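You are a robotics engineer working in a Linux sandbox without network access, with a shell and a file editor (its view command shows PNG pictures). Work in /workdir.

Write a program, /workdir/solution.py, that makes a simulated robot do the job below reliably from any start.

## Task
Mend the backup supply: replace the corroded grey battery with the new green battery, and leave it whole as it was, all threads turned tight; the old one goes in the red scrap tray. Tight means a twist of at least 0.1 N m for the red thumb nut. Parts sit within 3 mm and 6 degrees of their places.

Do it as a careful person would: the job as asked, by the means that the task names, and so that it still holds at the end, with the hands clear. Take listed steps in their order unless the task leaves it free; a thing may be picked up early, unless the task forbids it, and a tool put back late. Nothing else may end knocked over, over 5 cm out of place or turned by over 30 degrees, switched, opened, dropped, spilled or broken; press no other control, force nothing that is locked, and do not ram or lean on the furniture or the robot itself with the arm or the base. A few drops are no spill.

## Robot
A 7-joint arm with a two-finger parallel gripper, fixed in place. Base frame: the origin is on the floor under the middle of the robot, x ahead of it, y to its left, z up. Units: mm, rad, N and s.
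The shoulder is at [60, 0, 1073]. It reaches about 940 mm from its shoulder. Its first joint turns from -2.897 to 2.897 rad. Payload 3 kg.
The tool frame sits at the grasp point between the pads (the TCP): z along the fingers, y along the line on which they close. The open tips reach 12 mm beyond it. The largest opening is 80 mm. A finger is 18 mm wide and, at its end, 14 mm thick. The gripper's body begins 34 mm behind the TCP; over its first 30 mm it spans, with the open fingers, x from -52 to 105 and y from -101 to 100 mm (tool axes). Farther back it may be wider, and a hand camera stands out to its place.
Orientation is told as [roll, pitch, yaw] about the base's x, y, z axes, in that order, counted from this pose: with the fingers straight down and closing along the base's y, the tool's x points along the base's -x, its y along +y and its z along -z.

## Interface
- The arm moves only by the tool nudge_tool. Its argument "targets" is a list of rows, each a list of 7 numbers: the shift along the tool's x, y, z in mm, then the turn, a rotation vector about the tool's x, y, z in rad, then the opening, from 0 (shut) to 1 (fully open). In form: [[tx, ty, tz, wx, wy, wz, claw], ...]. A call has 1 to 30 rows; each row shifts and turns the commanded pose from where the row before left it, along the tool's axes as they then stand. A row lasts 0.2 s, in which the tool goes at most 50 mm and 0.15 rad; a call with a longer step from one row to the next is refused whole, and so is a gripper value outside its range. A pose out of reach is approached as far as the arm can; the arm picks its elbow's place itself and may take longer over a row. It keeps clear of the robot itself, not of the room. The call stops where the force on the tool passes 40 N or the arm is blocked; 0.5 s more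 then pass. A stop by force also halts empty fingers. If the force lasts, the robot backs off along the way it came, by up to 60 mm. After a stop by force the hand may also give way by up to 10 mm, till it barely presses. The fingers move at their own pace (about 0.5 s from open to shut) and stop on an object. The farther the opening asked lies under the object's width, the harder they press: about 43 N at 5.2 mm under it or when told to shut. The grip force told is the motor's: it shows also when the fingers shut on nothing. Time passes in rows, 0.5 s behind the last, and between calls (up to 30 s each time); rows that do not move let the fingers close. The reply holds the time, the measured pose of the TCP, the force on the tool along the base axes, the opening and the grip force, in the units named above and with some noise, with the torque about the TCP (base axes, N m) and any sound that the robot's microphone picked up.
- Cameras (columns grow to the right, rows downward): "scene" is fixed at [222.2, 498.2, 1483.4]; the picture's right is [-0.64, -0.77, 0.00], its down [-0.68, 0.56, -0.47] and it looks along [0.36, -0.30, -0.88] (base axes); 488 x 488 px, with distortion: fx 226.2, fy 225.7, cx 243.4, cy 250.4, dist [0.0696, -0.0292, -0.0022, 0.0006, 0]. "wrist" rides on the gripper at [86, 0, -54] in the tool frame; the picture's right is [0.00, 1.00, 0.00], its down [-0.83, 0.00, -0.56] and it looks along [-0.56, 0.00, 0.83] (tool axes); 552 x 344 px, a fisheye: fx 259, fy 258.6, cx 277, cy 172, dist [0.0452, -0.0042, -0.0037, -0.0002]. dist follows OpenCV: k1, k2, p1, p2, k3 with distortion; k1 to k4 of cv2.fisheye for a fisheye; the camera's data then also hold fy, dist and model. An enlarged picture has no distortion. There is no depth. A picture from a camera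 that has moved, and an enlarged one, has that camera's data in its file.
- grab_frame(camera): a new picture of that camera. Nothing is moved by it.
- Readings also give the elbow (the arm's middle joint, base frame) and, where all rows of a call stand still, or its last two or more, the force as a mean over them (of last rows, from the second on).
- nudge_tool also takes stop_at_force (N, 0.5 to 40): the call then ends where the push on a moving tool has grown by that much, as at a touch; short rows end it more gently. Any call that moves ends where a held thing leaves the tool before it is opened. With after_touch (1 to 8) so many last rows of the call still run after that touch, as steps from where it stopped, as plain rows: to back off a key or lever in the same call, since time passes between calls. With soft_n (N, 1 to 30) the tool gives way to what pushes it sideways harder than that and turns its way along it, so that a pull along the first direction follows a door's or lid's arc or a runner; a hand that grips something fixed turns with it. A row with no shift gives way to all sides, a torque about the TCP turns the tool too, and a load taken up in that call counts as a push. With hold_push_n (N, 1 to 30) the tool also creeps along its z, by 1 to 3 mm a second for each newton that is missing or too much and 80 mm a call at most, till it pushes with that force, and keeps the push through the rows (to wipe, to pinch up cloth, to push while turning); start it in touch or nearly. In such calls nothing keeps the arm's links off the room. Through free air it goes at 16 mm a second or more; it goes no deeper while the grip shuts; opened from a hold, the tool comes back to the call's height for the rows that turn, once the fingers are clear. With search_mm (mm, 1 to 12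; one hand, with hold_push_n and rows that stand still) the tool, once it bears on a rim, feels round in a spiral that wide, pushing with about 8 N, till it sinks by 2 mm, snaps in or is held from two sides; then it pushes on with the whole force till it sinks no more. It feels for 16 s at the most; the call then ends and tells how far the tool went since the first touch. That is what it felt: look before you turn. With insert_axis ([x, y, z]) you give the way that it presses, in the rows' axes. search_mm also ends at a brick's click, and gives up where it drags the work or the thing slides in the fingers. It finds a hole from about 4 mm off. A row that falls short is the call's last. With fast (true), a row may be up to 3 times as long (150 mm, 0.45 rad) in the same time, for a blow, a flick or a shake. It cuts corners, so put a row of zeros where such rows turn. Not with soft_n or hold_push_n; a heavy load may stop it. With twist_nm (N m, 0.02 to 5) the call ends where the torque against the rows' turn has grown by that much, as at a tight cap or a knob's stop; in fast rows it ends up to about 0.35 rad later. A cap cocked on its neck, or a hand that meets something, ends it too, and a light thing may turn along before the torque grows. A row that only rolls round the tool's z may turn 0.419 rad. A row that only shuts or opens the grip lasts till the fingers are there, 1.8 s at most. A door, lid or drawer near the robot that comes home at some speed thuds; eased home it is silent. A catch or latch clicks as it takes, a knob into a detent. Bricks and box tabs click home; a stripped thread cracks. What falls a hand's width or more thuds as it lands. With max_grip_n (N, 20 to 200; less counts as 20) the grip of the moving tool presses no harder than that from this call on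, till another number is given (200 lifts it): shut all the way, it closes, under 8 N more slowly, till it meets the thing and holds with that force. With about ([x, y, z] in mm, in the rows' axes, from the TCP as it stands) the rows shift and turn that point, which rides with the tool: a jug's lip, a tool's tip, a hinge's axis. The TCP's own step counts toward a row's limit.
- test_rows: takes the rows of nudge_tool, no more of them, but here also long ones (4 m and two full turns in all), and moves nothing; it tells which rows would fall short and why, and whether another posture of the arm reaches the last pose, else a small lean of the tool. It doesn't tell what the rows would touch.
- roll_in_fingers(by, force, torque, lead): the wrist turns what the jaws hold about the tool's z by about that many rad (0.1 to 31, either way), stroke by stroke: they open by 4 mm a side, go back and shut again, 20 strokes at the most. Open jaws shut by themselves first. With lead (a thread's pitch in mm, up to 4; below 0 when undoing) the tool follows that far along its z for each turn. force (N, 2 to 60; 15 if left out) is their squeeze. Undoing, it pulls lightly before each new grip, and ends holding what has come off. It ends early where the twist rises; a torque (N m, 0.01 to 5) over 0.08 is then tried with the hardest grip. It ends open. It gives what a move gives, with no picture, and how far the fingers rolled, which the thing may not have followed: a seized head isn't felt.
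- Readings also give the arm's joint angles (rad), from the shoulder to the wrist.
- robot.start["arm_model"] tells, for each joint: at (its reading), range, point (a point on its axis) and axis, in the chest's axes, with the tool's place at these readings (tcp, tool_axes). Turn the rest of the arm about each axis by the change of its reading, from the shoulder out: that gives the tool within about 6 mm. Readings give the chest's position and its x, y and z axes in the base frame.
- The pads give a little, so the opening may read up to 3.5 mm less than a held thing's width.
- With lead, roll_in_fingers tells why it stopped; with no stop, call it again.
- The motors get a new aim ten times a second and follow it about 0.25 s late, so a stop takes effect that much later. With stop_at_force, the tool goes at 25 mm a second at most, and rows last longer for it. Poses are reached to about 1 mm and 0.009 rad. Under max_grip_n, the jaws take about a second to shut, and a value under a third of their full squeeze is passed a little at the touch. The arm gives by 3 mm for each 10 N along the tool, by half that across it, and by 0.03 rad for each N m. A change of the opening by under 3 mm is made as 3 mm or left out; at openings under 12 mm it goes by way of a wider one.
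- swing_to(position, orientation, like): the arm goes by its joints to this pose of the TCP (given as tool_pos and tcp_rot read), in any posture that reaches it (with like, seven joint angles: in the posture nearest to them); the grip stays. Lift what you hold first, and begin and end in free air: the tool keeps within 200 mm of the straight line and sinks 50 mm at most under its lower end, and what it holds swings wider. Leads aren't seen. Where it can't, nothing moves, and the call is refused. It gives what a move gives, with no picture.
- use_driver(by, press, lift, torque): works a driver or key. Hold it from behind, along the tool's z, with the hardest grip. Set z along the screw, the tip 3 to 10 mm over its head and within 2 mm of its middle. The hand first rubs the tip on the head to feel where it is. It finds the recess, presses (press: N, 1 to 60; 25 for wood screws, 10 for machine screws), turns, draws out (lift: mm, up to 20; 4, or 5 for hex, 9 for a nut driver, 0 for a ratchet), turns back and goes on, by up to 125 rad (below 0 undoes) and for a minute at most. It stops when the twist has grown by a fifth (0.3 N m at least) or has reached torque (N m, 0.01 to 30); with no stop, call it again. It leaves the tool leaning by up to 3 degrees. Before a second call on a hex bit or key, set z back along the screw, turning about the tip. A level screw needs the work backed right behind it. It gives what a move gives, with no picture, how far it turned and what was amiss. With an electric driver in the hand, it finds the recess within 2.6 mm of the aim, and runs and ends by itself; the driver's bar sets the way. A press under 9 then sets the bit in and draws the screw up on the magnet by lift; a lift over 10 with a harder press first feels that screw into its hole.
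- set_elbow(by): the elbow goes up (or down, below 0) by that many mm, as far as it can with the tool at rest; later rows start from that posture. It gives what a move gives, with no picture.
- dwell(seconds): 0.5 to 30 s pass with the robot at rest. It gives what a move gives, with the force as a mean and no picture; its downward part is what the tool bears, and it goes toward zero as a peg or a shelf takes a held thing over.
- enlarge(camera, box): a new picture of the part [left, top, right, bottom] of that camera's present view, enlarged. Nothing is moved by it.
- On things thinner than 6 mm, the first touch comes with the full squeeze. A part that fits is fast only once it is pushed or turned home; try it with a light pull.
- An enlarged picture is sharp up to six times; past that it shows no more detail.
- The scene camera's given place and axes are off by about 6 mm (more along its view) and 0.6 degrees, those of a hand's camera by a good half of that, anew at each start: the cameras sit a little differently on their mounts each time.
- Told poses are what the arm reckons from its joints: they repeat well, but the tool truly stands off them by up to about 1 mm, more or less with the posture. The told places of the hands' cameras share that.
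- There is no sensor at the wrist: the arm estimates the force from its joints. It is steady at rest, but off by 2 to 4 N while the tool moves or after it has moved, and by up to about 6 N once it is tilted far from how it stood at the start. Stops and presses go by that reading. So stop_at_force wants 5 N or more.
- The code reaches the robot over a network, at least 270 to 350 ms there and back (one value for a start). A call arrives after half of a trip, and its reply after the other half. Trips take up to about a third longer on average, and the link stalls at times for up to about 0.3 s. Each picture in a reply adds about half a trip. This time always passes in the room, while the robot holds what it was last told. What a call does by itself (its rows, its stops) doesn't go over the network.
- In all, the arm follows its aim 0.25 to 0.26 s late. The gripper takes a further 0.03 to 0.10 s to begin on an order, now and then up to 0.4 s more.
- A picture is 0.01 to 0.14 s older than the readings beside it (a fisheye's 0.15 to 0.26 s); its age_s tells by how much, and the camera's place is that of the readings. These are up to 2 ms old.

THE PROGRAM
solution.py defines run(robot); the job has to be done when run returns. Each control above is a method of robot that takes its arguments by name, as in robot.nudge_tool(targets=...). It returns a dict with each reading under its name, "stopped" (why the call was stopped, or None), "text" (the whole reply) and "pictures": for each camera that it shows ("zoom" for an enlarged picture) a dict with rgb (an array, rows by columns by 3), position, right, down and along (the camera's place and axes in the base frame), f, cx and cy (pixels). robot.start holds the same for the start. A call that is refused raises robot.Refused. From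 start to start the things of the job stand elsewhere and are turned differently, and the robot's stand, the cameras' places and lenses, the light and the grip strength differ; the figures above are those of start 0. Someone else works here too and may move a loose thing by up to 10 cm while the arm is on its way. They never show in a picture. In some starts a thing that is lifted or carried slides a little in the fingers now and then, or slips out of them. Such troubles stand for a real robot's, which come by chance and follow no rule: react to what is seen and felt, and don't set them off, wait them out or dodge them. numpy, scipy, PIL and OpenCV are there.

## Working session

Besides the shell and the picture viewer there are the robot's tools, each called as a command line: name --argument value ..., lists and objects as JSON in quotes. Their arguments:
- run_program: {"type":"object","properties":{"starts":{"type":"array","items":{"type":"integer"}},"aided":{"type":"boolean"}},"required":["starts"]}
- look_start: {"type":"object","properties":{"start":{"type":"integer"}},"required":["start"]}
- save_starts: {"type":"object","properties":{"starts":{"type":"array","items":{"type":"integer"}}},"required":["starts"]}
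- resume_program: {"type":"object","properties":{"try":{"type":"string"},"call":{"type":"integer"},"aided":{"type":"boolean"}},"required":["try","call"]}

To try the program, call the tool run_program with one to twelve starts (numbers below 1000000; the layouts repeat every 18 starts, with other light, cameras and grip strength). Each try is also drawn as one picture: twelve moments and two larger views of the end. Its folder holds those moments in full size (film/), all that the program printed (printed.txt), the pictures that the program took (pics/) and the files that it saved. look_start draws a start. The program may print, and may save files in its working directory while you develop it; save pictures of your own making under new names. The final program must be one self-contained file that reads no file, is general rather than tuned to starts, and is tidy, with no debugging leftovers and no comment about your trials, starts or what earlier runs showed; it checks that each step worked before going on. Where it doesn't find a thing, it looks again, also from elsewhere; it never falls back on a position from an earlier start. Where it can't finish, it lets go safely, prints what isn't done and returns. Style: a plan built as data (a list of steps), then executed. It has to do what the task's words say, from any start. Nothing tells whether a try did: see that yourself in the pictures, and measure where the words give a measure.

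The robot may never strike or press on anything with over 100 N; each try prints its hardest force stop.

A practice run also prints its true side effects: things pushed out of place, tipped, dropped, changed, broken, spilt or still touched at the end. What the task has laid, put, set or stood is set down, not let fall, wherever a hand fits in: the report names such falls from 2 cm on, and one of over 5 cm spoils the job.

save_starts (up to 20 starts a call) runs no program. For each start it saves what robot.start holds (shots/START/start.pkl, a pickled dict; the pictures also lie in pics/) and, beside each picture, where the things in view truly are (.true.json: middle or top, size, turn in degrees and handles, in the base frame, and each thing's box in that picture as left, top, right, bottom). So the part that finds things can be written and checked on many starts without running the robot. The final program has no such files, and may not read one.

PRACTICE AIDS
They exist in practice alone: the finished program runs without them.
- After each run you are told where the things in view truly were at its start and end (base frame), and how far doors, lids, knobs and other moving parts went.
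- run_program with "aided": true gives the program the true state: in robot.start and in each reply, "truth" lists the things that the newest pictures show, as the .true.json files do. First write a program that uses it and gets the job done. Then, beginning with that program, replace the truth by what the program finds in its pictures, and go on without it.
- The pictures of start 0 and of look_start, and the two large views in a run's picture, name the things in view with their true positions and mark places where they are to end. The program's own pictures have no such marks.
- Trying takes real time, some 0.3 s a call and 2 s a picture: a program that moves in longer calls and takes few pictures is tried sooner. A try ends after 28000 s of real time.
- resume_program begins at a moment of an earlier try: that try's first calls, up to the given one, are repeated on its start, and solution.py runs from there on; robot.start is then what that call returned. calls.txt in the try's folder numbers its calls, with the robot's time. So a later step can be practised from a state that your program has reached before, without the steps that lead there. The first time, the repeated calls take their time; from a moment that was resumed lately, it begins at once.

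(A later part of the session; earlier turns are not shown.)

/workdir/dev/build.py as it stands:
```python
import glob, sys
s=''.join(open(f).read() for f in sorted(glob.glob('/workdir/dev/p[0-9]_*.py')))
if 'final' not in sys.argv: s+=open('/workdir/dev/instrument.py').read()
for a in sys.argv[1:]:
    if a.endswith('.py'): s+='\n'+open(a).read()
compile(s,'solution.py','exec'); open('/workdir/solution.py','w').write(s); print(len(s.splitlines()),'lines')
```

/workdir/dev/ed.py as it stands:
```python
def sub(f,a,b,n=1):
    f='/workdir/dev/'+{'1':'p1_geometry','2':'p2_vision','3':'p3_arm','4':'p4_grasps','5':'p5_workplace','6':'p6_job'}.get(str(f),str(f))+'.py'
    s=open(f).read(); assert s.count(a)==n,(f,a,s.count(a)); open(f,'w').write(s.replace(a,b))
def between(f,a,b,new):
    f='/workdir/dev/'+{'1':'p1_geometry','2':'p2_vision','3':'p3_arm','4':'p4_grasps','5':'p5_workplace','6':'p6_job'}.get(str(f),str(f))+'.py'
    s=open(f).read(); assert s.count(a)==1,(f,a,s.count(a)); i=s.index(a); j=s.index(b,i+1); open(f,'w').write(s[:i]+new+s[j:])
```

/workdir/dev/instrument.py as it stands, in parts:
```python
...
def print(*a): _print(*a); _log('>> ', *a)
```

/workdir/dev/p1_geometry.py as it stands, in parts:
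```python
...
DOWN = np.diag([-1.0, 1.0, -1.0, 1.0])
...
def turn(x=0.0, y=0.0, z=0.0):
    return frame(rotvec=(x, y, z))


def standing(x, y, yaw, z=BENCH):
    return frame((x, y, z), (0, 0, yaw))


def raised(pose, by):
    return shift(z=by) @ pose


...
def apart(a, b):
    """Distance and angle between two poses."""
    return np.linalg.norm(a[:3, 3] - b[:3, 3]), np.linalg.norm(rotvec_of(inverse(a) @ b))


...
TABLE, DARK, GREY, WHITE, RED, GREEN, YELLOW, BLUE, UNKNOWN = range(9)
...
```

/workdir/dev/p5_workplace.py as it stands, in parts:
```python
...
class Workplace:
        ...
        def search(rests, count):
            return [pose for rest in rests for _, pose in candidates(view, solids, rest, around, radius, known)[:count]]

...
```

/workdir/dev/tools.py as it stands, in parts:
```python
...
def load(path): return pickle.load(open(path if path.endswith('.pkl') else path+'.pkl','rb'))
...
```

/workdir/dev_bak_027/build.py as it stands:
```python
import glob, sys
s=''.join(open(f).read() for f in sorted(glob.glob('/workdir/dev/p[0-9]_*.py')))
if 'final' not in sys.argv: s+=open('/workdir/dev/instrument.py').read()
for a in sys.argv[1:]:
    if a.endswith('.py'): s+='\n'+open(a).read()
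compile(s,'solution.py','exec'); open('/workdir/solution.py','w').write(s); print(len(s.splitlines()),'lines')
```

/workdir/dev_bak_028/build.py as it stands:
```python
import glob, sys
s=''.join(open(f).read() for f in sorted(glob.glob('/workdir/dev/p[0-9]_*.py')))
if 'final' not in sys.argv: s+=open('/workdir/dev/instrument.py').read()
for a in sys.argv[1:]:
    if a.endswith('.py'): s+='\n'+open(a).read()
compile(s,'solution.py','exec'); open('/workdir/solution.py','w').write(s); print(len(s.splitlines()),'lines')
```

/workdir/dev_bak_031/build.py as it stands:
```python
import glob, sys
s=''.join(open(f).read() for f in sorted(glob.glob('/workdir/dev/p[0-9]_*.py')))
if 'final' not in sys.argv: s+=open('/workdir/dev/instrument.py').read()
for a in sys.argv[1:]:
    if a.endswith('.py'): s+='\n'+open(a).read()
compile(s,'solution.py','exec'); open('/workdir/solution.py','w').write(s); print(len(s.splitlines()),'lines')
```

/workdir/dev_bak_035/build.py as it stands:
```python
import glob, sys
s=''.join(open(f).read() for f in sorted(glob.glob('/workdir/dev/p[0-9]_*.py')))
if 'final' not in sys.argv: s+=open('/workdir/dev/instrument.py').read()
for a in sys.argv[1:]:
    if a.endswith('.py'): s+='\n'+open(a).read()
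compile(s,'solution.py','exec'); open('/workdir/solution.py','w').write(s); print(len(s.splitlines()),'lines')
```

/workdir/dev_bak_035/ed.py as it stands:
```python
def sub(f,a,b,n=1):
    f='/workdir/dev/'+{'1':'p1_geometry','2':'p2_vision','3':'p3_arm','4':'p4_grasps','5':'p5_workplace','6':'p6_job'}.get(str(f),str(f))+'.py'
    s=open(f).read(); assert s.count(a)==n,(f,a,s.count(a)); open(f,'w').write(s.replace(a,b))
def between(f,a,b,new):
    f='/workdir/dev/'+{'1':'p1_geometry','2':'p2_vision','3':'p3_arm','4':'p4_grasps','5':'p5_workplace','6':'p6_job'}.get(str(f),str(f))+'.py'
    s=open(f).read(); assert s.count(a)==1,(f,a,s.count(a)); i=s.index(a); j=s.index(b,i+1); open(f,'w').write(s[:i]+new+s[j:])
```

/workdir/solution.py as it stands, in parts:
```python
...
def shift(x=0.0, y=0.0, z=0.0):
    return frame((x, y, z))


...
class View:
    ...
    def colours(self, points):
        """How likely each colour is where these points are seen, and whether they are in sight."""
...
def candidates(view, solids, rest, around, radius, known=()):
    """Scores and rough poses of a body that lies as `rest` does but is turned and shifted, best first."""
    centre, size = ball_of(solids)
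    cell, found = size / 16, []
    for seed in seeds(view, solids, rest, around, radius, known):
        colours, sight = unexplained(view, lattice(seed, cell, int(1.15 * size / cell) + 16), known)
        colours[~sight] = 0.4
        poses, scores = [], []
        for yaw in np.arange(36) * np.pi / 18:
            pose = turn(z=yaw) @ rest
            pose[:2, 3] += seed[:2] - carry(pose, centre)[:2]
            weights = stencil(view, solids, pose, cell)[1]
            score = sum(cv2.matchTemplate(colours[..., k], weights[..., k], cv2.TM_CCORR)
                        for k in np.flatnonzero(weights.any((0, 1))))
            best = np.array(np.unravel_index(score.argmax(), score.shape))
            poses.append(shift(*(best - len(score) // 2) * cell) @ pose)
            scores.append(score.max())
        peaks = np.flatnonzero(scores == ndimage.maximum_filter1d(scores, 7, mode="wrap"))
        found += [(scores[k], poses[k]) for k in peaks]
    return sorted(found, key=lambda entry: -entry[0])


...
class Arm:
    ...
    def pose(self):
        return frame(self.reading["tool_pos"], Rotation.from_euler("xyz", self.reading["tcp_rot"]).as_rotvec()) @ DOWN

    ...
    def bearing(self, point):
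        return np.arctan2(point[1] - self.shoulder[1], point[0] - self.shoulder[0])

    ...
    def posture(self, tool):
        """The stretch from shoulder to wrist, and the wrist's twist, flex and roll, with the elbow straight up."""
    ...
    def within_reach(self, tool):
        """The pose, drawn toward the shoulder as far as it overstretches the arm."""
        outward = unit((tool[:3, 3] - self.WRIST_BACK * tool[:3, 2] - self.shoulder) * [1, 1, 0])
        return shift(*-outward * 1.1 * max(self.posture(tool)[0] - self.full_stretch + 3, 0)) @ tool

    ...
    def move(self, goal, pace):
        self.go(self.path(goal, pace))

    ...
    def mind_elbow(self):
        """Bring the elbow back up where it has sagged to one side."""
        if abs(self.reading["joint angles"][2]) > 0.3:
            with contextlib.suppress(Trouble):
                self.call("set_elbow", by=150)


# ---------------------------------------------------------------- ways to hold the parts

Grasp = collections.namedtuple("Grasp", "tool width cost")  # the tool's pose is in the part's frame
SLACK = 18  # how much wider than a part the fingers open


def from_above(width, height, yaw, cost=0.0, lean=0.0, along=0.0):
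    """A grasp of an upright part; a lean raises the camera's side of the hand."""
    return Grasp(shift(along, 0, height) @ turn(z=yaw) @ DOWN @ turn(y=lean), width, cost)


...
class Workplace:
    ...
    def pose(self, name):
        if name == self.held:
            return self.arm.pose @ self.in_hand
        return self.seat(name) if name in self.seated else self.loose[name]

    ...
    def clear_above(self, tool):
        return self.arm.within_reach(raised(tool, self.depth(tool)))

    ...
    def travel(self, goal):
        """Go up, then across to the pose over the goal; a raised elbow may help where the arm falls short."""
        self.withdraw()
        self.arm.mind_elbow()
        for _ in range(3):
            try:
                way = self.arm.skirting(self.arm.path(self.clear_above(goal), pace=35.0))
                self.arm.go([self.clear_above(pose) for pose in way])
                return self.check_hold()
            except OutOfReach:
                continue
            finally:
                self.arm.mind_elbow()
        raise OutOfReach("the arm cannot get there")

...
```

```bash
cd /workdir; grep -n "MISHAPS\|class Trouble\|class OutOfReach\|class HemmedIn" -A1 dev/p1_geometry.py | head -30; grep -n "^ *#12[0-9]\|^ *#13[0-2]" runs/038_start91/log.txt | cut -c1-420
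```

```text
24:class Trouble(Exception):
25-    """Something went wrong that another attempt may mend."""
--
28:class OutOfReach(Trouble):
29-    """The arm fell short of a pose."""
--
32:class HemmedIn(Trouble):
33-    """A loose part lies where the fingers cannot get at it."""
--
36:MISHAPS = (Trouble, ValueError, ArithmeticError, LookupError, cv2.error)
37-
348:  #120 picture 26 wrist
356:  #121 t470.9 nudge {'stop_at_force': 8.0, 'n': 10, 'sum': [-0.26, 0.75, 28.05, -0.01, 0.0, -0.01], 'o': 63} -> [232.4, 495.1, 822.1] [-0.469, -0.049, 2.599] F[0.9, -1.2, 1.0] M[0.04, 0.07, 0.12] w62.8 j357 [-0.07, -2.09, 0.61]  
357:  #122 t472.8 nudge {'n': 1, 'sum': [0.0, 0.0, 0.0, -0.0, -0.0, -0.0], 'o': 0} -> [233.0, 495.7, 822.9] [-0.476, -0.049, 2.602] F[3.9, 0.7, 2.9] M[0.05, 0.15, 0.09] w45.0 j357 [-0.05, -2.11, 0.62]  {'mean force': [3.03, 0.29, 2.44]}
358:  #123 t476.1 nudge {'n': 12, 'sum': [-0.78, -7.32, -14.2, -0.0, 0.0, 0.0], 'o': 0} -> [232.0, 494.3, 839.0] [-0.473, -0.049, 2.602] F[1.7, -1.9, -6.1] M[0.12, 0.16, 0.14] w45.0 j357 [-0.18, -1.99, 0.51]  
359:  #124 t478.4 nudge {'n': 7, 'sum': [-4.38, -40.72, -79.57, -0.0, 0.0, 0.0], 'o': 0} -> [232.2, 495.3, 928.4] [-0.472, -0.049, 2.602] F[1.7, -2.5, -6.9] M[0.21, 0.26, 0.09] w45.0 j357 [-1.11, -2.1, 0.82]  
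361:  #125 t484.3 set_e {'by': 150} -> [232.7, 495.4, 928.4] [-0.472, -0.049, 2.602] F[1.5, -1.9, -5.4] M[0.04, 0.34, 0.11] w45.0 j357 [-1.0, -2.24, 0.94]  
362:  #126 t487.3 nudge {'n': 19, 'sum': [-165.19, 80.24, 57.4, -0.17, 0.04, 1.55], 'o': 0} -> [168.4, 568.2, 920.5] [-0.255, -0.335, 1.93] F[0.0, -3.2, -5.9] M[0.24, 0.11, 0.05] w45.0 j357 [-0.76, -2.44, 2.07]  {'out of reach, approached as far as the arm can': 'row 10 (row 10: joint 6, 7 at its end (1 is at the shoulder); short by 16.0 mm and 0.122 rad)'}
363:  #127 t488.5 set_e {'by': 150} -> [169.4, 568.7, 920.7] [-0.255, -0.333, 1.93] F[0.0, -2.6, -6.3] M[0.25, 0.03, 0.16] w45.0 j357 [-0.76, -2.44, 2.07]  
364:  #128 t489.8 nudge {'n': 10, 'sum': [-74.16, 74.49, 31.8, -0.09, 0.06, 0.83], 'o': 0} -> [166.9, 570.4, 919.3] [-0.239, -0.353, 1.899] F[2.0, -2.6, -6.0] M[0.21, 0.2, 0.15] w45.0 j357 [-0.75, -2.42, 2.08]  {'out of reach, approached as far as the arm can': 'row 2 (row 2: joint 6, 7 at its end (1 is at the shoulder); short by 8.0 mm and 0.052 rad)'}
365:  #129 t490.9 set_e {'by': 150} -> [166.9, 570.3, 919.2] [-0.239, -0.353, 1.899] F[2.1, -2.5, -6.2] M[0.21, 0.2, 0.16] w45.0 j357 [-0.75, -2.42, 2.08]  
366:  #130 t492.3 nudge {'n': 10, 'sum': [-71.94, 72.98, 30.87, -0.08, 0.07, 0.8], 'o': 0} -> [164.7, 572.0, 920.5] [-0.23, -0.356, 1.88] F[1.1, -3.1, -6.4] M[0.21, 0.13, 0.13] w45.0 j357 [-0.77, -2.4, 2.09]  {'out of reach, approached as far as the arm can': 'row 2 (row 2: joint 6, 7 at its end (1 is at the shoulder); short by 9.0 mm and 0.07 rad)'}
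367:  #131 t493.5 set_e {'by': 150} -> [164.8, 572.0, 920.6] [-0.23, -0.356, 1.88] F[1.3, -3.1, -6.3] M[0.2, 0.14, 0.13] w45.0 j357 [-0.77, -2.4, 2.09]  
371:  #132 t494.6 nudge {'n': 1, 'sum': [-0.0, -0.0, 0.0, -0.0, 0.0, -0.0], 'o': 0} -> [164.8, 572.0, 920.5] [-0.23, -0.356, 1.88] F[1.2, -3.1, -6.2] M[0.21, 0.14, 0.13] w45.0 j357 [-0.77, -2.4, 2.09]  {'mean force': [1.22, -3.12, -6.28]}
```

```bash
cd /workdir; cat dev/instrument.py | head -70; python3 - <<'E'
import pickle
s=pickle.load(open('shots/0/start.pkl','rb'))
print(s['arm_model'])
E
```

```text
# ================================================================ DEV ONLY: logging
import pickle as _pk, time as _tm, traceback as _tb, warnings as _w
_w.simplefilter('ignore'); np.set_printoptions(suppress=True)
_L = open('log.txt', 'w'); _S = dict(n=0, pic=0, truth={}, job=None, t=0)
def _log(*a):
    _L.write(" ".join(map(str, a)) + "\n"); _L.flush()
def _p(P):
    if P is None: return 'None'
    return '[%.1f %.1f %.1f|%.1f %.1f %.1f]' % (*P[:3, 3], *np.degrees(Rotation.from_matrix(P[:3, :3]).as_euler('xyz')))
_NAMES = {'small backup supply': 'supply', 'new green battery': 'new battery', 'battery cover': 'cover', 'red thumb nut': 'nut',
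          'corroded grey battery': 'old battery', 'red scrap tray': 'tray'}
def _state():
    w = _S['job'].work
    return {k: (dict(v) if isinstance(v, dict) else v) for k, v in vars(w).items() if k not in ('arm', 'cells', 'bare', 'seen')}
_call = Arm.call
def _logged(self, control, **a):
    r = _call(self, control, **a); _S['n'] += 1; _S['t'] = r.get('t', _S['t'])
    d = {k: v for k, v in a.items() if k != 'targets'}
    if 'targets' in a: d['n'] = len(a['targets']); d['sum'] = np.round(np.sum(a['targets'], 0)[:6], 2).tolist(); d['o'] = round(a['targets'][-1][6] * 80)
    st = r.get('stopped'); st = 'TOUCH' if st and 'changed by as much' in st else st
    ex = {k: v for k, v in r.items() if k not in ('text', 'truth', 'pictures', 'chest position', 'chest axes', 'elbow', 'joint angles', 'stopped', 't', 'tool_pos', 'tcp_rot', 'ft_force', 'moment', 'width', 'finger_force') and 'allow' not in k and control != 'set_elbow' and not (k.startswith('stopped in') and st == 'TOUCH')}
    if control != 'grab_frame':
        _log(f"  #{_S['n']} t{_S['t']} {control[:5]} {d} -> {r.get('tool_pos')} {r.get('tcp_rot')} F{r.get('ft_force')} M{r.get('moment')} w{r.get('width')} j357 {np.round(r.get('joint angles', [0]*7), 2)[2::2].tolist()}", st or '', ex or '')
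    for x in r.get('truth') or []:
        nm = _NAMES.get(x['name'], 'link' if 'link' in x['name'] or 'plug' in x['name'] else None)
        if nm and r.get('pictures'): _S['truth'][nm] = dict(x, at=_S['n'])
    for cam, pic in (r.get('pictures') or {}).items():
        _S['pic'] += 1; _log(f"  #{_S['n']} picture {_S['pic']} {cam}")
        q = dict(pic); q['png'] = cv2.imencode('.png', q.pop('rgb'))[1]
        _S['last'] = dict(picture=q, cam=cam, tool=self.pose, width=self.width, before=_state(), truth=r.get('truth'), call=_S['n'])
        _dump()
    return r
def _dump():
    _S['last']['after'] = _state(); _pk.dump(_S['last'], open('v%03d.pkl' % _S['pic'], 'wb'))
Arm.call = _logged
def _err(name, P):
    x = _S['truth'].get(name)
    if not x or x['at'] != _S['n']: return ''
    c = x.get('centre', x.get('top')); e = carry(P, ball_of(SHAPES[name])[0]) - c
    return 'err %.1f %.1f %.1f yaw %.1f tilt %s' % (*e, np.degrees(wrap(heading(P) - np.radians(x['yaw']))), x.get('tilt'))
def _wrap(cls, name, after):
    f = getattr(cls, name)
    def g(self, *a, **k):
        t = _tm.process_time(); r = f(self, *a, **k); after(self, r, _tm.process_time() - t, *a, **k); return r
    setattr(cls, name, g)
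_fit = fit
def _sups(): return '/'.join('%.0f' % (100 * x) for x in _S.pop('sups', []))
_wrap(Workplace, 'match', lambda s, r, t, v, name, pose, reach, *a, **k: _log(f"      match {name} reach {reach} q {r[0]:.2f} sups {_sups()} {_p(r[1])} moved {apart(pose, r[1])[0]:.2f} {_err(name, r[1])} ({t:.1f}s)"))
_wrap(Workplace, 'spot', lambda s, r, t, v, name, *a, **k: (_dump(), t > 3 or not r) [1] and _log(f'      spot {name} {r} {_p(s.loose.get(name))} ({t:.1f}s)'))
_wrap(Job, 'choose_grasp', lambda s, r, t, name: _log(f'      grasp {name} {_p(r.tool @ DOWN)} w{r.width} posture {np.round(s.arm.posture(s.work.pose(name) @ r.tool), 2)} ({t:.1f}s)'))
_wrap(Workplace, 'measure_held', lambda s, r, t, *a: (_log(f"      held {s.held} seen {s.held_is_seen} sups {_sups()} tool in part {_p(inverse(s.in_hand) @ DOWN)} {_err(s.held, s.pose(s.held))}"), _dump()))
_wrap(Workplace, 'calibrate', lambda s, r, t: (_log('      mount', _p(s.mount), 'supply', _p(s.loose['supply']), _err('supply', s.loose['supply'])), _dump()))
def _map(s, r, t, *a):
    roof, room = s.maps(); im = np.dstack([np.clip(roof - BENCH, 0, 255), np.clip(room * 2, 0, 255), 255 * (room > 0)]).astype(np.uint8)
    im[cell_of(carry(r, corners_of(SHAPES[s.held])))] = (255, 255, 255); cv2.imwrite('map%03d.png' % _S['n'], im)
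    _log(f"      parking {s.held} {_p(r)} room {room[cell_of(r[:3, 3])]:.0f} ({t:.1f}s)")
_wrap(Workplace, 'parking', _map)
_wrap(Job, 'land', lambda s, r, t, *a, **k: _log(f"      landed {r:.2f} over"))
def _fit_log(view, solids, pose, others, sigma, *a, **k):
    r = _fit(view, solids, pose, others, sigma, *a, **k); _S.setdefault('sups', []).append(r[1])
    if sigma is IN_SEAT: _log(f"      in seat {_p(inverse(pose) @ r[0])} sup {_sups()}")
    return r
fit = _fit_log
_init = Job.__init__
def _job_init(self, robot):
    _init(self, robot); _S['job'] = self
Job.__init__ = _job_init
def _step(title, f):
{'at': [0.06737, -0.54646, 0.01745, 2.60246, 0.01065, 1.08612, 0.07627], 'range': [[-2.86234, 2.86234], [-1.72788, 1.72788], [-2.86234, 2.86234], [0.10472, 3.03687], [-2.86234, 2.86234], [-0.57596, 3.12414], [-3.64774, 2.07694]], 'point': [[60.0, 0.0, 0.0], [60.0, 0.0, 0.0], [-103.8, -11.0, 270.0], [-33.6, -4.9, 312.9], [343.3, 25.3, 206.7], [343.3, 25.3, 206.7], [431.0, 32.1, 99.6]], 'axis': [[0.0, 0.0, 1.0], [-0.0673, 0.9977, 0.0], [-0.5184, -0.035, 0.8544], [-0.0822, 0.9966, -0.0091], [0.8819, 0.0685, -0.4665], [-0.0773, 0.997, 0.0003], [-0.0007, 0.0002, -1.0]], 'slides': [False, False, False, False, False, False, False], 'tcp': [430.9, 32.1, -0.4], 'tool_axes': [[-1.0, -0.0011, 0.0007], [-0.0011, 1.0, 0.0002], [-0.0007, 0.0002, -1.0]]}
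```

```bash
cd /workdir; cp -r dev dev_bak_038; python3 - <<'E'
exec(open('/workdir/dev/ed.py').read())
sub(2,'''            score = sum(cv2.matchTemplate(colours[..., k], weights[..., k], cv2.TM_CCORR)
                        for k in np.flatnonzero(weights.any((0, 1))))
''','''            score = sum(cv2.matchTemplate(colours[..., k], weights[..., k], cv2.TM_CCORR)
                        for k in range(UNKNOWN) if k == TABLE or weights[..., k].any())
''')
sub(3,'''                self.call("set_elbow", by=150)
''','''                self.call("set_elbow", by=150)

    def untangle(self, goal):
        """Where the elbow or the wrist has turned far aside, swing high over this pose, into the usual posture."""
        if np.abs(self.reading["joint angles"][2:5:2]).max() > 1.0:
            with contextlib.suppress(OutOfReach):
                self.move(self.within_reach(raised(self.pose, 100)), pace=20.0)
            goal = self.within_reach(raised(goal, 100))
            like = [self.bearing(goal[:3, 3]), *self.robot.start["joint angles"][1:6],
                    self.posture(goal)[3] + self.roll_middle]
            self.call("swing_to", position=goal[:3, 3].tolist(), like=np.array(like).tolist(),
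                      orientation=Rotation.from_matrix((goal @ DOWN)[:3, :3]).as_euler("xyz").tolist())
''')
sub(5,'''a raised elbow may help where the arm falls short."""''','''where the arm falls short, another posture may help."""''')
sub(5,'''            except OutOfReach:
                continue
            finally:
''','''            except OutOfReach:
                self.arm.untangle(self.clear_above(goal))
            finally:
''')
E
grep -n "^DOWN" dev/p1_geometry.py; python3 dev/build.py final; cat >> solution.py <<'E'


def run(robot):
    robot.start.setdefault("arm_model", {'range': [[-2.86234, 2.86234], [-1.72788, 1.72788], [-2.86234, 2.86234], [0.10472, 3.03687], [-2.86234, 2.86234], [-0.57596, 3.12414], [-3.64774, 2.07694]], 'point': [[60.0, 0.0, 0.0], [60.0, 0.0, 0.0]]})
    arm = Arm(robot); arm.opening = 0
    arm.reading = dict(robot.start); robot.start = dict(robot.start); robot.start["joint angles"] = [0.068, -0.546, 0.017, 2.602, 0.01, 1.086, 0.077]
    print(arm.reading["joint angles"], arm.pose[:3, 3])
    goal = standing(100, 660, -2.09, 920) @ turn(z=np.pi) @ turn(y=0.3) @ DOWN
    print(arm.posture(goal))
    c = arm.call
    def call(control, **a):
        r = c(control, **a); print(control, {k: v for k, v in a.items() if k != 'targets'}, r['text'][:900]); return r
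    arm.call = call
    arm.untangle(goal)
    print(arm.reading["joint angles"], arm.pose[:3, 3], apart(arm.pose, raised(goal, 100)))
    arm.move(goal, 20.0)
    print(arm.reading["joint angles"], apart(arm.pose, goal))
E
sed -n 120,130p runs/038_start91/calls.txt | cut -c1-150
```

```text
19:DOWN = np.diag([-1.0, 1.0, -1.0, 1.0])
1734 lines
120 466.6 s grab_frame
121 470.9 s nudge_tool
122 472.8 s nudge_tool
123 476.1 s nudge_tool
124 478.4 s nudge_tool
125 484.3 s set_elbow
126 487.3 s nudge_tool
127 488.5 s set_elbow
128 489.8 s nudge_tool
129 490.9 s set_elbow
130 492.3 s nudge_tool
```

resume_program --try "038_start91" --call 126 --aided true

```text
start 91: the program crashed; ended at 490 s after 2 calls; force stops 0; side effects: wups old is still touched; picture: runs/039_start91/film.png
truly, at the start (base frame, mm): small backup supply middle [274.0, 480.0, 791.0], turned -40.0 degrees; new green battery middle [274.0, 804.0, 766.0], turned 163.0 degrees; battery cover middle [251.0, 500.0, 820.0], turned -40.0 degrees; red thumb nut middle [295.0, 463.0, 842.0], turned -40.0 degrees; red scrap tray top [643.0, 460.0, 744.0], turned 135.0 degrees
truly, at the end (base frame, mm): small backup supply middle [274.0, 480.0, 791.0], turned -40.0 degrees; new green battery middle [274.0, 804.0, 766.0], turned 163.0 degrees; battery cover middle [-25.0, 753.0, 815.0], turned -50.0 degrees; yellow battery link middle [460.0, 600.0, 780.0], turned -30.0 degrees; red thumb nut middle [360.0, 660.0, 747.0], turned 15.0 degrees; corroded grey battery middle [173.0, 575.0, 913.0], turned -76.0 degrees; red scrap tray top [643.0, 460.0, 744.0], turned 135.0 degrees; blue key switch middle [60.0, 902.0, 752.0], turned -45.0 degrees; green play keycap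 middle [106.0, 948.0, 745.0], turned -45.0 degrees; red key switch middle [28.0, 933.0, 752.0], turned -45.0 degrees
[1.936, 0.585, -0.757, 1.794, -2.445, -0.564, 2.072] [168.4 568.2 920.4]
(np.float64(635.6594978146293), np.float64(0.1240299526625127), np.float64(1.3035321952636394), np.float64(1.1603060425372433))
nudge_tool {} t: 489.0
tool_pos: [169.3, 567.7, 927.7]
tcp_rot: [-0.253, -0.338, 1.931]
ft_force: [1.4, -2.0, -4.6]
moment: [0.15, 0.23, 0.11]
width: 45.0
finger_force: 40.5
joint angles: [1.941, 0.572, -0.768, 1.796, -2.449, -0.574, 2.07]
elbow: [32.9, 227.0, 1305.9]
out of reach, approached as far as the arm can: row 2 (row 2: joint 6, 7 at its end (1 is at the shoulder); short by 8.0 mm and 0.0 rad)
joints allow a turn about the tool's z of: [0.0, -5.934]
chest position: [-0.1, 0.3, 1073.1]
chest axes: [[1.0, 0.0, 0.0001], [0.0, 1.0, -0.0002], [-0.0001, 0.0002, 1.0]]
Traceback (most recent call last):
  File "solution.py", line 692, in call
    reply = getattr(self.robot, control)(**arguments)
Refused: it found no way there; nothing moved

The above exception was the direct cause of the following exception:

Traceback (most recent call last):
  File "solution.py", line 1748, in run
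    arm.untangle(goal)
    ~~~~~~~~~~~~^^^^^^
  File "solution.py", line 839, in untangle
    self.call("swing_to", position=goal[:3, 3].tolist(), like=np.array(like).tolist(),
    ~~~~~~~~~^^^^^^^^^^^^^^^^^^^^^^^^^^^^^^^^^^^^^^^^^^^^^^^^^^^^^^^^^^^^^^^^^^^^^^^^^
  File "solution.py", line 1746, in call
    r = c(control, **a); print(control, {k: v for k, v in a.items() if k != 'targets'}, r['text'][:900]); return r
  File "solution.py", line 694, in call
    raise Trouble(f"{control} was refused: {refusal}") from refusal
<run_path>.Trouble: swing_to was refused: it found no way there; nothing moved
```

```bash
cd /workdir; python3 dev/build.py final; cat >> solution.py <<'E'


def run(robot):
    robot.start.setdefault("arm_model", {'range': [[-2.86234, 2.86234], [-1.72788, 1.72788], [-2.86234, 2.86234], [0.10472, 3.03687], [-2.86234, 2.86234], [-0.57596, 3.12414], [-3.64774, 2.07694]], 'point': [[60.0, 0.0, 0.0], [60.0, 0.0, 0.0]]})
    arm = Arm(robot); arm.opening = 0
    usual = [0.068, -0.546, 0.017, 2.602, 0.01, 1.086, 0.077]
    print(arm.reading["joint angles"], arm.pose[:3, 3])
    here = arm.pose
    for name, goal in [(f'down r{r} z{z} yaw{y}', standing(60, 0, arm.bearing(here[:3, 3]), z) @ shift(r) @ turn(z=y) @ DOWN) for z in (1000, 920, 1100) for r in (580, 480) for y in (0, 1.2, -1.2)]:
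        like = [arm.bearing(goal[:3, 3]), *usual[1:6], arm.posture(goal)[3] + arm.roll_middle]
        try:
            r = arm.call("swing_to", position=goal[:3, 3].tolist(), like=np.array(like).tolist(),
                      orientation=Rotation.from_matrix((goal @ DOWN)[:3, :3]).as_euler("xyz").tolist())
            print(name, 'OK', r['text'][:700]); break
        except Trouble as e:
            print(name, e)
E
```

```text
1734 lines
```

resume_program --try "038_start91" --call 126 --aided true

```text
start 91: the program ran to its end; ended at 494 s after 18 calls; force stops 0; side effects: wups old is still touched; picture: runs/040_start91/film.png
truly, at the start (base frame, mm): small backup supply middle [274.0, 480.0, 791.0], turned -40.0 degrees; new green battery middle [274.0, 804.0, 766.0], turned 163.0 degrees; battery cover middle [251.0, 500.0, 820.0], turned -40.0 degrees; red thumb nut middle [295.0, 463.0, 842.0], turned -40.0 degrees; red scrap tray top [643.0, 460.0, 744.0], turned 135.0 degrees
truly, at the end (base frame, mm): small backup supply middle [274.0, 480.0, 791.0], turned -40.0 degrees; new green battery middle [274.0, 804.0, 766.0], turned 163.0 degrees; battery cover middle [-25.0, 753.0, 815.0], turned -50.0 degrees; yellow battery link middle [460.0, 600.0, 780.0], turned -30.0 degrees; red thumb nut middle [360.0, 660.0, 747.0], turned 15.0 degrees; corroded grey battery middle [173.0, 576.0, 906.0], turned -76.0 degrees; red scrap tray top [643.0, 460.0, 744.0], turned 135.0 degrees; blue key switch middle [60.0, 902.0, 752.0], turned -45.0 degrees; green play keycap middle [106.0, 948.0, 745.0], turned -45.0 degrees; red key switch middle [28.0, 933.0, 752.0], turned -45.0 degrees
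[1.936, 0.585, -0.757, 1.794, -2.445, -0.564, 2.072] [168.4 568.2 920.4]
down r580 z1000 yaw0 swing_to was refused: it found no way there; nothing moved
down r580 z1000 yaw1.2 swing_to was refused: it found no way there; nothing moved
down r580 z1000 yaw-1.2 swing_to was refused: it found no way there; nothing moved
down r480 z1000 yaw0 swing_to was refused: it found no way there; nothing moved
down r480 z1000 yaw1.2 swing_to was refused: it found no way there; nothing moved
down r480 z1000 yaw-1.2 swing_to was refused: it found no way there; nothing moved
down r580 z920 yaw0 swing_to was refused: it found no way there; nothing moved
down r580 z920 yaw1.2 swing_to was refused: it found no way there; nothing moved
down r580 z920 yaw-1.2 swing_to was refused: it found no way there; nothing moved
down r480 z920 yaw0 swing_to was refused: it found no way there; nothing moved
down r480 z920 yaw1.2 swing_to was refused: it found no way there; nothing moved
down r480 z920 yaw-1.2 swing_to was refused: it found no way there; nothing moved
down r580 z1100 yaw0 swing_to was refused: it found no way there; nothing moved
down r580 z1100 yaw1.2 swing_to was refused: it found no way there; nothing moved
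down r580 z1100 yaw-1.2 swing_to was refused: it found no way there; nothing moved
down r480 z1100 yaw0 swing_to was refused: it found no way there; nothing moved
down r480 z1100 yaw1.2 swing_to was refused: it found no way there; nothing moved
down r480 z1100 yaw-1.2 swing_to was refused: it found no way there; nothing moved
```

```bash
cd /workdir; python3 - <<'E'
import glob,re
rows=[]
for f in sorted(glob.glob('runs/0[23]*/log.txt')):
    L=open(f).read().splitlines()
    for i,l in enumerate(L):
        m=re.search(r'grasp (.*?) \[.*posture \[(.*?)\]',l)
        if m:
            p=list(map(float,m.group(2).split()))
            if p[2]<0.35:
                js=[re.search(r'j357 (\[.*?\])',x) for x in L[i:i+60]]
                js=[eval(j.group(1)) for j in js if j][:9]
                rows.append((f.split('/')[1],m.group(1),p,max(abs(j[1]) for j in js) if js else None, sum('out of reach' in x for x in L[i:i+60])))
print(len(rows))
for r in rows: print(r)
E
grep -c "grasp " runs/03[0-8]*/log.txt | awk -F: '{s+=$2} END {print s}'
```

```text
138
('027_start20', 'cover', [344.72, -0.0, 0.26, -1.17], 0.12, 0)
('027_start21', 'link', [308.41, 0.0, 0.29, 0.69], 0.04, 0)
('027_start21', 'new battery', [459.17, -0.51, 0.34, -0.86], 0.57, 0)
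('027_start21', 'link', [371.91, -0.0, 0.24, 0.63], 0.24, 0)
('027_start24', 'old battery', [376.06, -0.58, 0.34, -0.44], 0.61, 0)
('027_start31', 'cover', [360.43, -0.0, 0.29, -0.09], 0.25, 0)
('027_start31', 'cover', [378.39, -0.0, 0.31, -0.05], 0.24, 0)
('027_start33', 'cover', [330.45, -0.0, 0.24, -0.89], 0.02, 0)
('028_start36', 'old battery', [514.12, -0.54, 0.28, 0.2], 0.61, 0)
('028_start36', 'old battery', [510.81, -0.54, 0.26, 0.19], 0.57, 0)
('028_start36', 'old battery', [511.07, -0.54, 0.26, 0.19], 0.61, 0)
('028_start36', 'old battery', [510.86, -0.54, 0.26, 0.19], 0.63, 0)
('028_start36', 'old battery', [510.58, -0.48, 0.25, 0.13], 0.62, 0)
('028_start36', 'old battery', [510.71, -0.53, 0.26, 0.18], 0.62, 0)
('028_start36', 'old battery', [510.65, -0.54, 0.26, 0.19], 0.63, 0)
('028_start36', 'old battery', [510.4, -0.54, 0.26, 0.19], 0.65, 0)
('028_start36', 'old battery', [510.72, -0.55, 0.26, 0.2], 0.64, 0)
('028_start36', 'old battery', [510.07, -0.53, 0.24, 0.18], 0.65, 0)
('028_start36', 'old battery', [510.93, -0.54, 0.26, 0.19], 0.66, 0)
('028_start36', 'old battery', [510.8, -0.54, 0.26, 0.19], 0.66, 0)
('028_start36', 'old battery', [510.78, -0.54, 0.26, 0.19], 0.66, 0)
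('028_start36', 'old battery', [510.72, -0.54, 0.26, 0.19], 0.66, 0)
('028_start36', 'old battery', [510.23, -0.47, 0.25, 0.12], 0.66, 0)
('028_start36', 'old battery', [510.43, -0.52, 0.26, 0.18], 0.67, 0)
('028_start36', 'old battery', [510.33, -0.53, 0.26, 0.18], 0.66, 0)
('028_start36', 'old battery', [510.04, -0.53, 0.26, 0.19], 0.67, 0)
('028_start36', 'old battery', [510.05, -0.54, 0.26, 0.19], 0.68, 0)
('028_start38', 'cover', [394.35, -0.0, 0.34, -1.11], 0.03, 0)
('028_start39', 'link', [307.36, -0.0, 0.29, 0.7], 0.33, 0)
('028_start39', 'old battery', [479.96, 0.44, 0.27, -0.25], 0.36, 0)
('028_start39', 'new battery', [458.08, -0.51, 0.34, -0.86], 0.61, 0)
('028_start39', 'new battery', [456.79, -0.51, 0.33, -0.88], 0.63, 0)
('028_start39', 'cover', [346.43, -0.0, 0.27, -0.81], 0.16, 0)
('028_start39', 'cover', [345.85, 0.0, 0.27, -0.82], 0.22, 0)
('028_start39', 'nut', [366.54, 0.0, 0.3, -1.22], 0.54, 0)
('028_start42', 'old battery', [376.33, -0.58, 0.34, -0.45], 0.46, 0)
('028_start42', 'old battery', [364.61, -1.13, 0.09, -0.76], 1.13, 0)
('028_start42', 'new battery', [471.76, 0.78, 0.14, -0.33], 0.58, 0)
('028_start42', 'new battery', [395.71, -0.63, 0.08, -1.43], 0.59, 0)
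('028_start43', 'old battery', [368.74, -0.64, 0.3, -0.56], 0.7, 0)
('028_start43', 'link', [282.0, -0.0, 0.09, 1.08], 0.11, 0)
('029_start49', 'cover', [388.37, 0.0, 0.33, -0.08], 0.24, 0)
('029_start51', 'link', [511.0, 0.04, -0.31, 0.77], 0.84, 0)
('029_start51', 'cover', [340.96, -0.0, 0.26, -0.96], 0.18, 0)
('029_start51', 'cover', [385.17, 0.0, 0.33, -0.8], 0.18, 0)
('031_start45', 'old battery', [438.93, -0.21, 0.14, -1.98], 0.94, 0)
('031_start45', 'new battery', [309.14, -0.05, -0.3, -0.76], 0.67, 0)
('031_start45', 'nut', [487.51, 0.54, 0.27, -0.5], 0.06, 0)
('031_start46', 'link', [427.0, 0.0, 0.34, 1.63], 0.32, 0)
('031_start46', 'link', [448.98, 0.81, 0.28, -1.58], 1.34, 0)
('031_start46', 'link', [428.12, -0.0, 0.34, -1.5], 0.26, 0)
('031_start49', 'link', [593.8, 0.19, 0.24, 0.05], 0.72, 0)
('031_start49', 'cover', [388.45, 0.0, 0.33, -0.09], 0.12, 0)
('031_start50', 'old battery', [354.15, -0.45, -0.31, 0.93], 0.51, 0)
('031_start50', 'cover', [356.63, 0.0, 0.28, 0.15], 0.46, 0)
('031_start50', 'cover', [328.0, -0.0, 0.24, 0.08], 0.42, 0)
('031_start50', 'nut', [529.83, 0.26, 0.26, 0.2], 0.07, 0)
('031_start55', 'link', [514.15, -0.83, -0.31, 1.26], 1.44, 0)
('032_start57', 'link', [308.1, 0.0, 0.29, 0.7], 0.04, 0)
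('032_start57', 'old battery', [324.72, -0.7, 0.29, -0.31], 0.65, 0)
('032_start57', 'new battery', [458.27, -0.51, 0.34, -0.86], 0.59, 0)
('032_start57', 'link', [371.79, 0.0, 0.24, 0.63], 0.25, 0)
('032_start60', 'old battery', [376.34, -0.58, 0.34, -0.45], 0.6, 0)
('032_start61', 'old battery', [368.99, -0.64, 0.29, -0.57], 0.67, 0)
('032_start62', 'cover', [278.39, -0.0, 0.16, -0.31], 0.11, 0)
('032_start64', 'link', [426.36, 0.0, 0.34, 1.63], 0.54, 0)
('033_start68', 'link', [384.15, -0.0, 0.26, 1.1], 0.09, 0)
('033_start69', 'cover', [330.83, -0.0, 0.24, -0.9], 0.01, 0)
('033_start69', 'cover', [274.72, -0.0, 0.16, -1.04], 0.05, 0)
('035_start74', 'link', [556.93, 0.13, 0.17, 0.58], 0.13, 0)
('035_start74', 'link', [364.15, -0.0, 0.23, -1.66], 0.05, 0)
('035_start74', 'nut', [445.34, -0.0, 0.32, 1.6], 0.43, 0)
('035_start75', 'link', [308.38, 0.0, 0.29, 0.69], 0.03, 0)
('035_start75', 'old battery', [325.4, -0.7, 0.29, -0.31], 0.61, 0)
('035_start75', 'new battery', [458.75, -0.51, 0.34, -0.87], 0.79, 0)
('035_start75', 'link', [332.08, -0.0, 0.17, 0.42], 0.49, 0)
('035_start75', 'link', [318.24, -0.0, 0.15, 1.05], 0.28, 0)
('035_start76', 'link', [293.71, -0.0, 0.11, -0.45], 0.65, 0)
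('035_start76', 'link', [296.18, 0.0, 0.11, -0.44], 0.14, 0)
('035_start77', 'link', [391.57, 0.0, 0.28, -0.43], 0.7, 0)
('035_start77', 'cover', [714.24, -1.13, 0.19, -1.34], 0.85, 0)
('035_start77', 'cover', [622.0, -0.4, 0.2, -2.14], 0.55, 0)
('035_start77', 'cover', [613.61, -0.41, 0.2, -2.13], 0.6, 0)
('035_start77', 'cover', [623.9, -0.09, 0.23, -2.53], 0.45, 0)
('035_start78', 'old battery', [376.39, -0.58, 0.34, -0.45], 0.64, 0)
('035_start78', 'link', [411.91, -0.0, 0.31, 0.98], 0.15, 0)
('035_start78', 'link', [429.76, 0.0, 0.34, 0.73], 0.15, 0)
('035_start79', 'old battery', [368.35, -0.64, 0.29, -0.57], 0.62, 0)
('035_start79', 'old battery', [360.83, -1.07, 0.33, -0.14], 1.08, 0)
('035_start79', 'link', [397.39, -0.0, 0.29, -2.63], 0.06, 0)
('035_start79', 'link', [397.37, 0.0, 0.29, 0.51], 0.03, 0)
('035_start79', 'link', [361.08, -0.0, 0.22, 1.08], 0.13, 0)
('035_start79', 'cover', [473.22, -0.17, 0.13, -2.27], 0.13, 0)
('036_start80', 'link', [429.36, 0.89, 0.27, -0.54], 0.34, 0)
('036_start80', 'old battery', [330.53, 0.84, 0.25, 1.78], 0.51, 0)
('036_start80', 'link', [382.05, -0.0, 0.26, 1.38], 0.15, 0)
('036_start80', 'cover', [282.16, 0.0, 0.17, -0.2], 0.35, 0)
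('036_start81', 'link', [372.31, 0.0, 0.24, -2.31], 0.27, 0)
('037_start82', 'link', [429.39, -0.0, 0.34, -1.52], 0.17, 0)
('037_start84', 'new battery', [595.94, 0.25, 0.34, 0.27], 0.33, 0)
('037_start84', 'link', [415.39, -0.0, 0.32, 0.75], 0.37, 0)
('037_start84', 'link', [362.52, 0.04, -0.26, 0.78], 0.35, 0)
('037_start84', 'link', [407.06, -0.0, 0.3, -1.82], 0.11, 0)
('037_start84', 'link', [405.68, -0.0, 0.3, 1.4], 0.04, 0)
('037_start85', 'old battery', [471.01, 0.46, 0.23, -0.21], 0.49, 0)
('037_start85', 'link', [434.69, 0.0, 0.3, -0.3], 0.08, 0)
('037_start85', 'link', [588.5, -0.71, -0.13, 1.37], 0.91, 0)
('037_start85', 'link', [620.74, 1.12, 0.21, -0.61], 0.02, 0)
('037_start85', 'cover', [276.38, -0.0, 0.16, 0.62], 0.09, 0)
('037_start86', 'link', [371.22, 0.0, 0.24, 0.63], 0.17, 0)
('037_start86', 'cover', [457.6, 0.49, 0.23, -0.8], 0.46, 0)
('037_start86', 'cover', [465.89, -0.34, 0.29, -0.02], 0.35, 0)
('037_start86', 'cover', [458.88, -0.34, 0.26, 1.54], 0.19, 0)
('037_start86', 'cover', [455.89, -0.5, 0.23, -1.46], 0.28, 0)
('037_start86', 'cover', [459.33, 0.84, 0.26, 2.01], 1.13, 0)
('037_start87', 'link', [519.51, 0.11, -0.29, 0.73], 0.74, 0)
('037_start87', 'link', [525.44, 0.25, -0.21, 0.62], 0.48, 0)
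('037_start87', 'cover', [334.9, -0.0, 0.25, -1.01], 0.18, 0)
('037_start87', 'cover', [374.34, 0.0, 0.31, -1.06], 0.19, 0)
('037_start88', 'link', [512.37, 0.23, 0.2, 0.43], 0.24, 0)
('037_start88', 'link', [485.91, -0.44, 0.25, 1.77], 0.67, 0)
('037_start89', 'old battery', [356.41, -0.02, 0.32, -0.78], 0.12, 0)
('037_start89', 'link', [602.78, 0.71, 0.33, -0.42], 0.16, 0)
('037_start89', 'link', [537.1, -0.05, -0.25, 0.82], 0.78, 0)
('037_start89', 'link', [542.73, 0.0, -0.17, 0.78], 0.34, 0)
('037_start89', 'link', [555.28, -0.67, -0.17, 1.29], 0.32, 0)
('037_start89', 'link', [413.76, -0.0, 0.31, 1.47], 0.08, 0)
('038_start83', 'new battery', [662.4, 0.13, 0.32, 0.12], 0.06, 0)
('038_start83', 'link', [413.0, 0.89, 0.19, -0.96], 0.57, 0)
('038_start83', 'nut', [648.99, -1.17, 0.18, -0.95], 0.42, 0)
('038_start85', 'old battery', [446.45, 0.28, 0.12, 0.31], 0.65, 0)
('038_start85', 'link', [419.12, -0.97, 0.12, 2.29], 0.78, 0)
('038_start86', 'cover', [357.68, -0.0, 0.28, 0.16], 0.16, 0)
('038_start86', 'cover', [345.43, -0.0, 0.26, 0.04], 0.07, 0)
('038_start86', 'nut', [391.59, -1.01, 0.17, -0.54], 0.97, 0)
('038_start88', 'link', [473.3, 0.73, 0.11, -0.2], 0.73, 0)
('038_start90', 'nut', [476.88, -0.54, 0.21, 1.9], 0.21, 0)
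('038_start91', 'old battery', [369.88, 0.27, -0.3, -0.77], 2.44, 12)
764
```

resume_program --try "038_start91" --call 125 --aided true

```text
start 91: the program ran to its end; ended at 491 s after 18 calls; force stops 0; side effects: wups old is still touched; picture: runs/041_start91/film.png
truly, at the start (base frame, mm): small backup supply middle [274.0, 480.0, 791.0], turned -40.0 degrees; new green battery middle [274.0, 804.0, 766.0], turned 163.0 degrees; battery cover middle [251.0, 500.0, 820.0], turned -40.0 degrees; red thumb nut middle [295.0, 463.0, 842.0], turned -40.0 degrees; red scrap tray top [643.0, 460.0, 744.0], turned 135.0 degrees
truly, at the end (base frame, mm): small backup supply middle [274.0, 480.0, 791.0], turned -40.0 degrees; new green battery middle [274.0, 804.0, 766.0], turned 163.0 degrees; battery cover middle [-25.0, 753.0, 815.0], turned -50.0 degrees; yellow battery link middle [460.0, 600.0, 780.0], turned -30.0 degrees; red thumb nut middle [360.0, 660.0, 747.0], turned 15.0 degrees; corroded grey battery middle [236.0, 504.0, 914.0], turned -41.0 degrees; red scrap tray top [643.0, 460.0, 744.0], turned 135.0 degrees
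[2.028, 0.422, -1.0, 2.121, -2.238, -0.435, 0.939] [232.5 495.3 928.4]
down r580 z1000 yaw0 swing_to was refused: it found no way there; nothing moved
down r580 z1000 yaw1.2 swing_to was refused: it found no way there; nothing moved
down r580 z1000 yaw-1.2 swing_to was refused: it found no way there; nothing moved
down r480 z1000 yaw0 swing_to was refused: it found no way there; nothing moved
down r480 z1000 yaw1.2 swing_to was refused: it found no way there; nothing moved
down r480 z1000 yaw-1.2 swing_to was refused: it found no way there; nothing moved
down r580 z920 yaw0 swing_to was refused: it found no way there; nothing moved
down r580 z920 yaw1.2 swing_to was refused: it found no way there; nothing moved
down r580 z920 yaw-1.2 swing_to was refused: it found no way there; nothing moved
down r480 z920 yaw0 swing_to was refused: it found no way there; nothing moved
down r480 z920 yaw1.2 swing_to was refused: it found no way there; nothing moved
down r480 z920 yaw-1.2 swing_to was refused: it found no way there; nothing moved
down r580 z1100 yaw0 swing_to was refused: it found no way there; nothing moved
down r580 z1100 yaw1.2 swing_to was refused: it found no way there; nothing moved
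down r580 z1100 yaw-1.2 swing_to was refused: it found no way there; nothing moved
down r480 z1100 yaw0 swing_to was refused: it found no way there; nothing moved
down r480 z1100 yaw1.2 swing_to was refused: it found no way there; nothing moved
down r480 z1100 yaw-1.2 swing_to was refused: it found no way there; nothing moved
```

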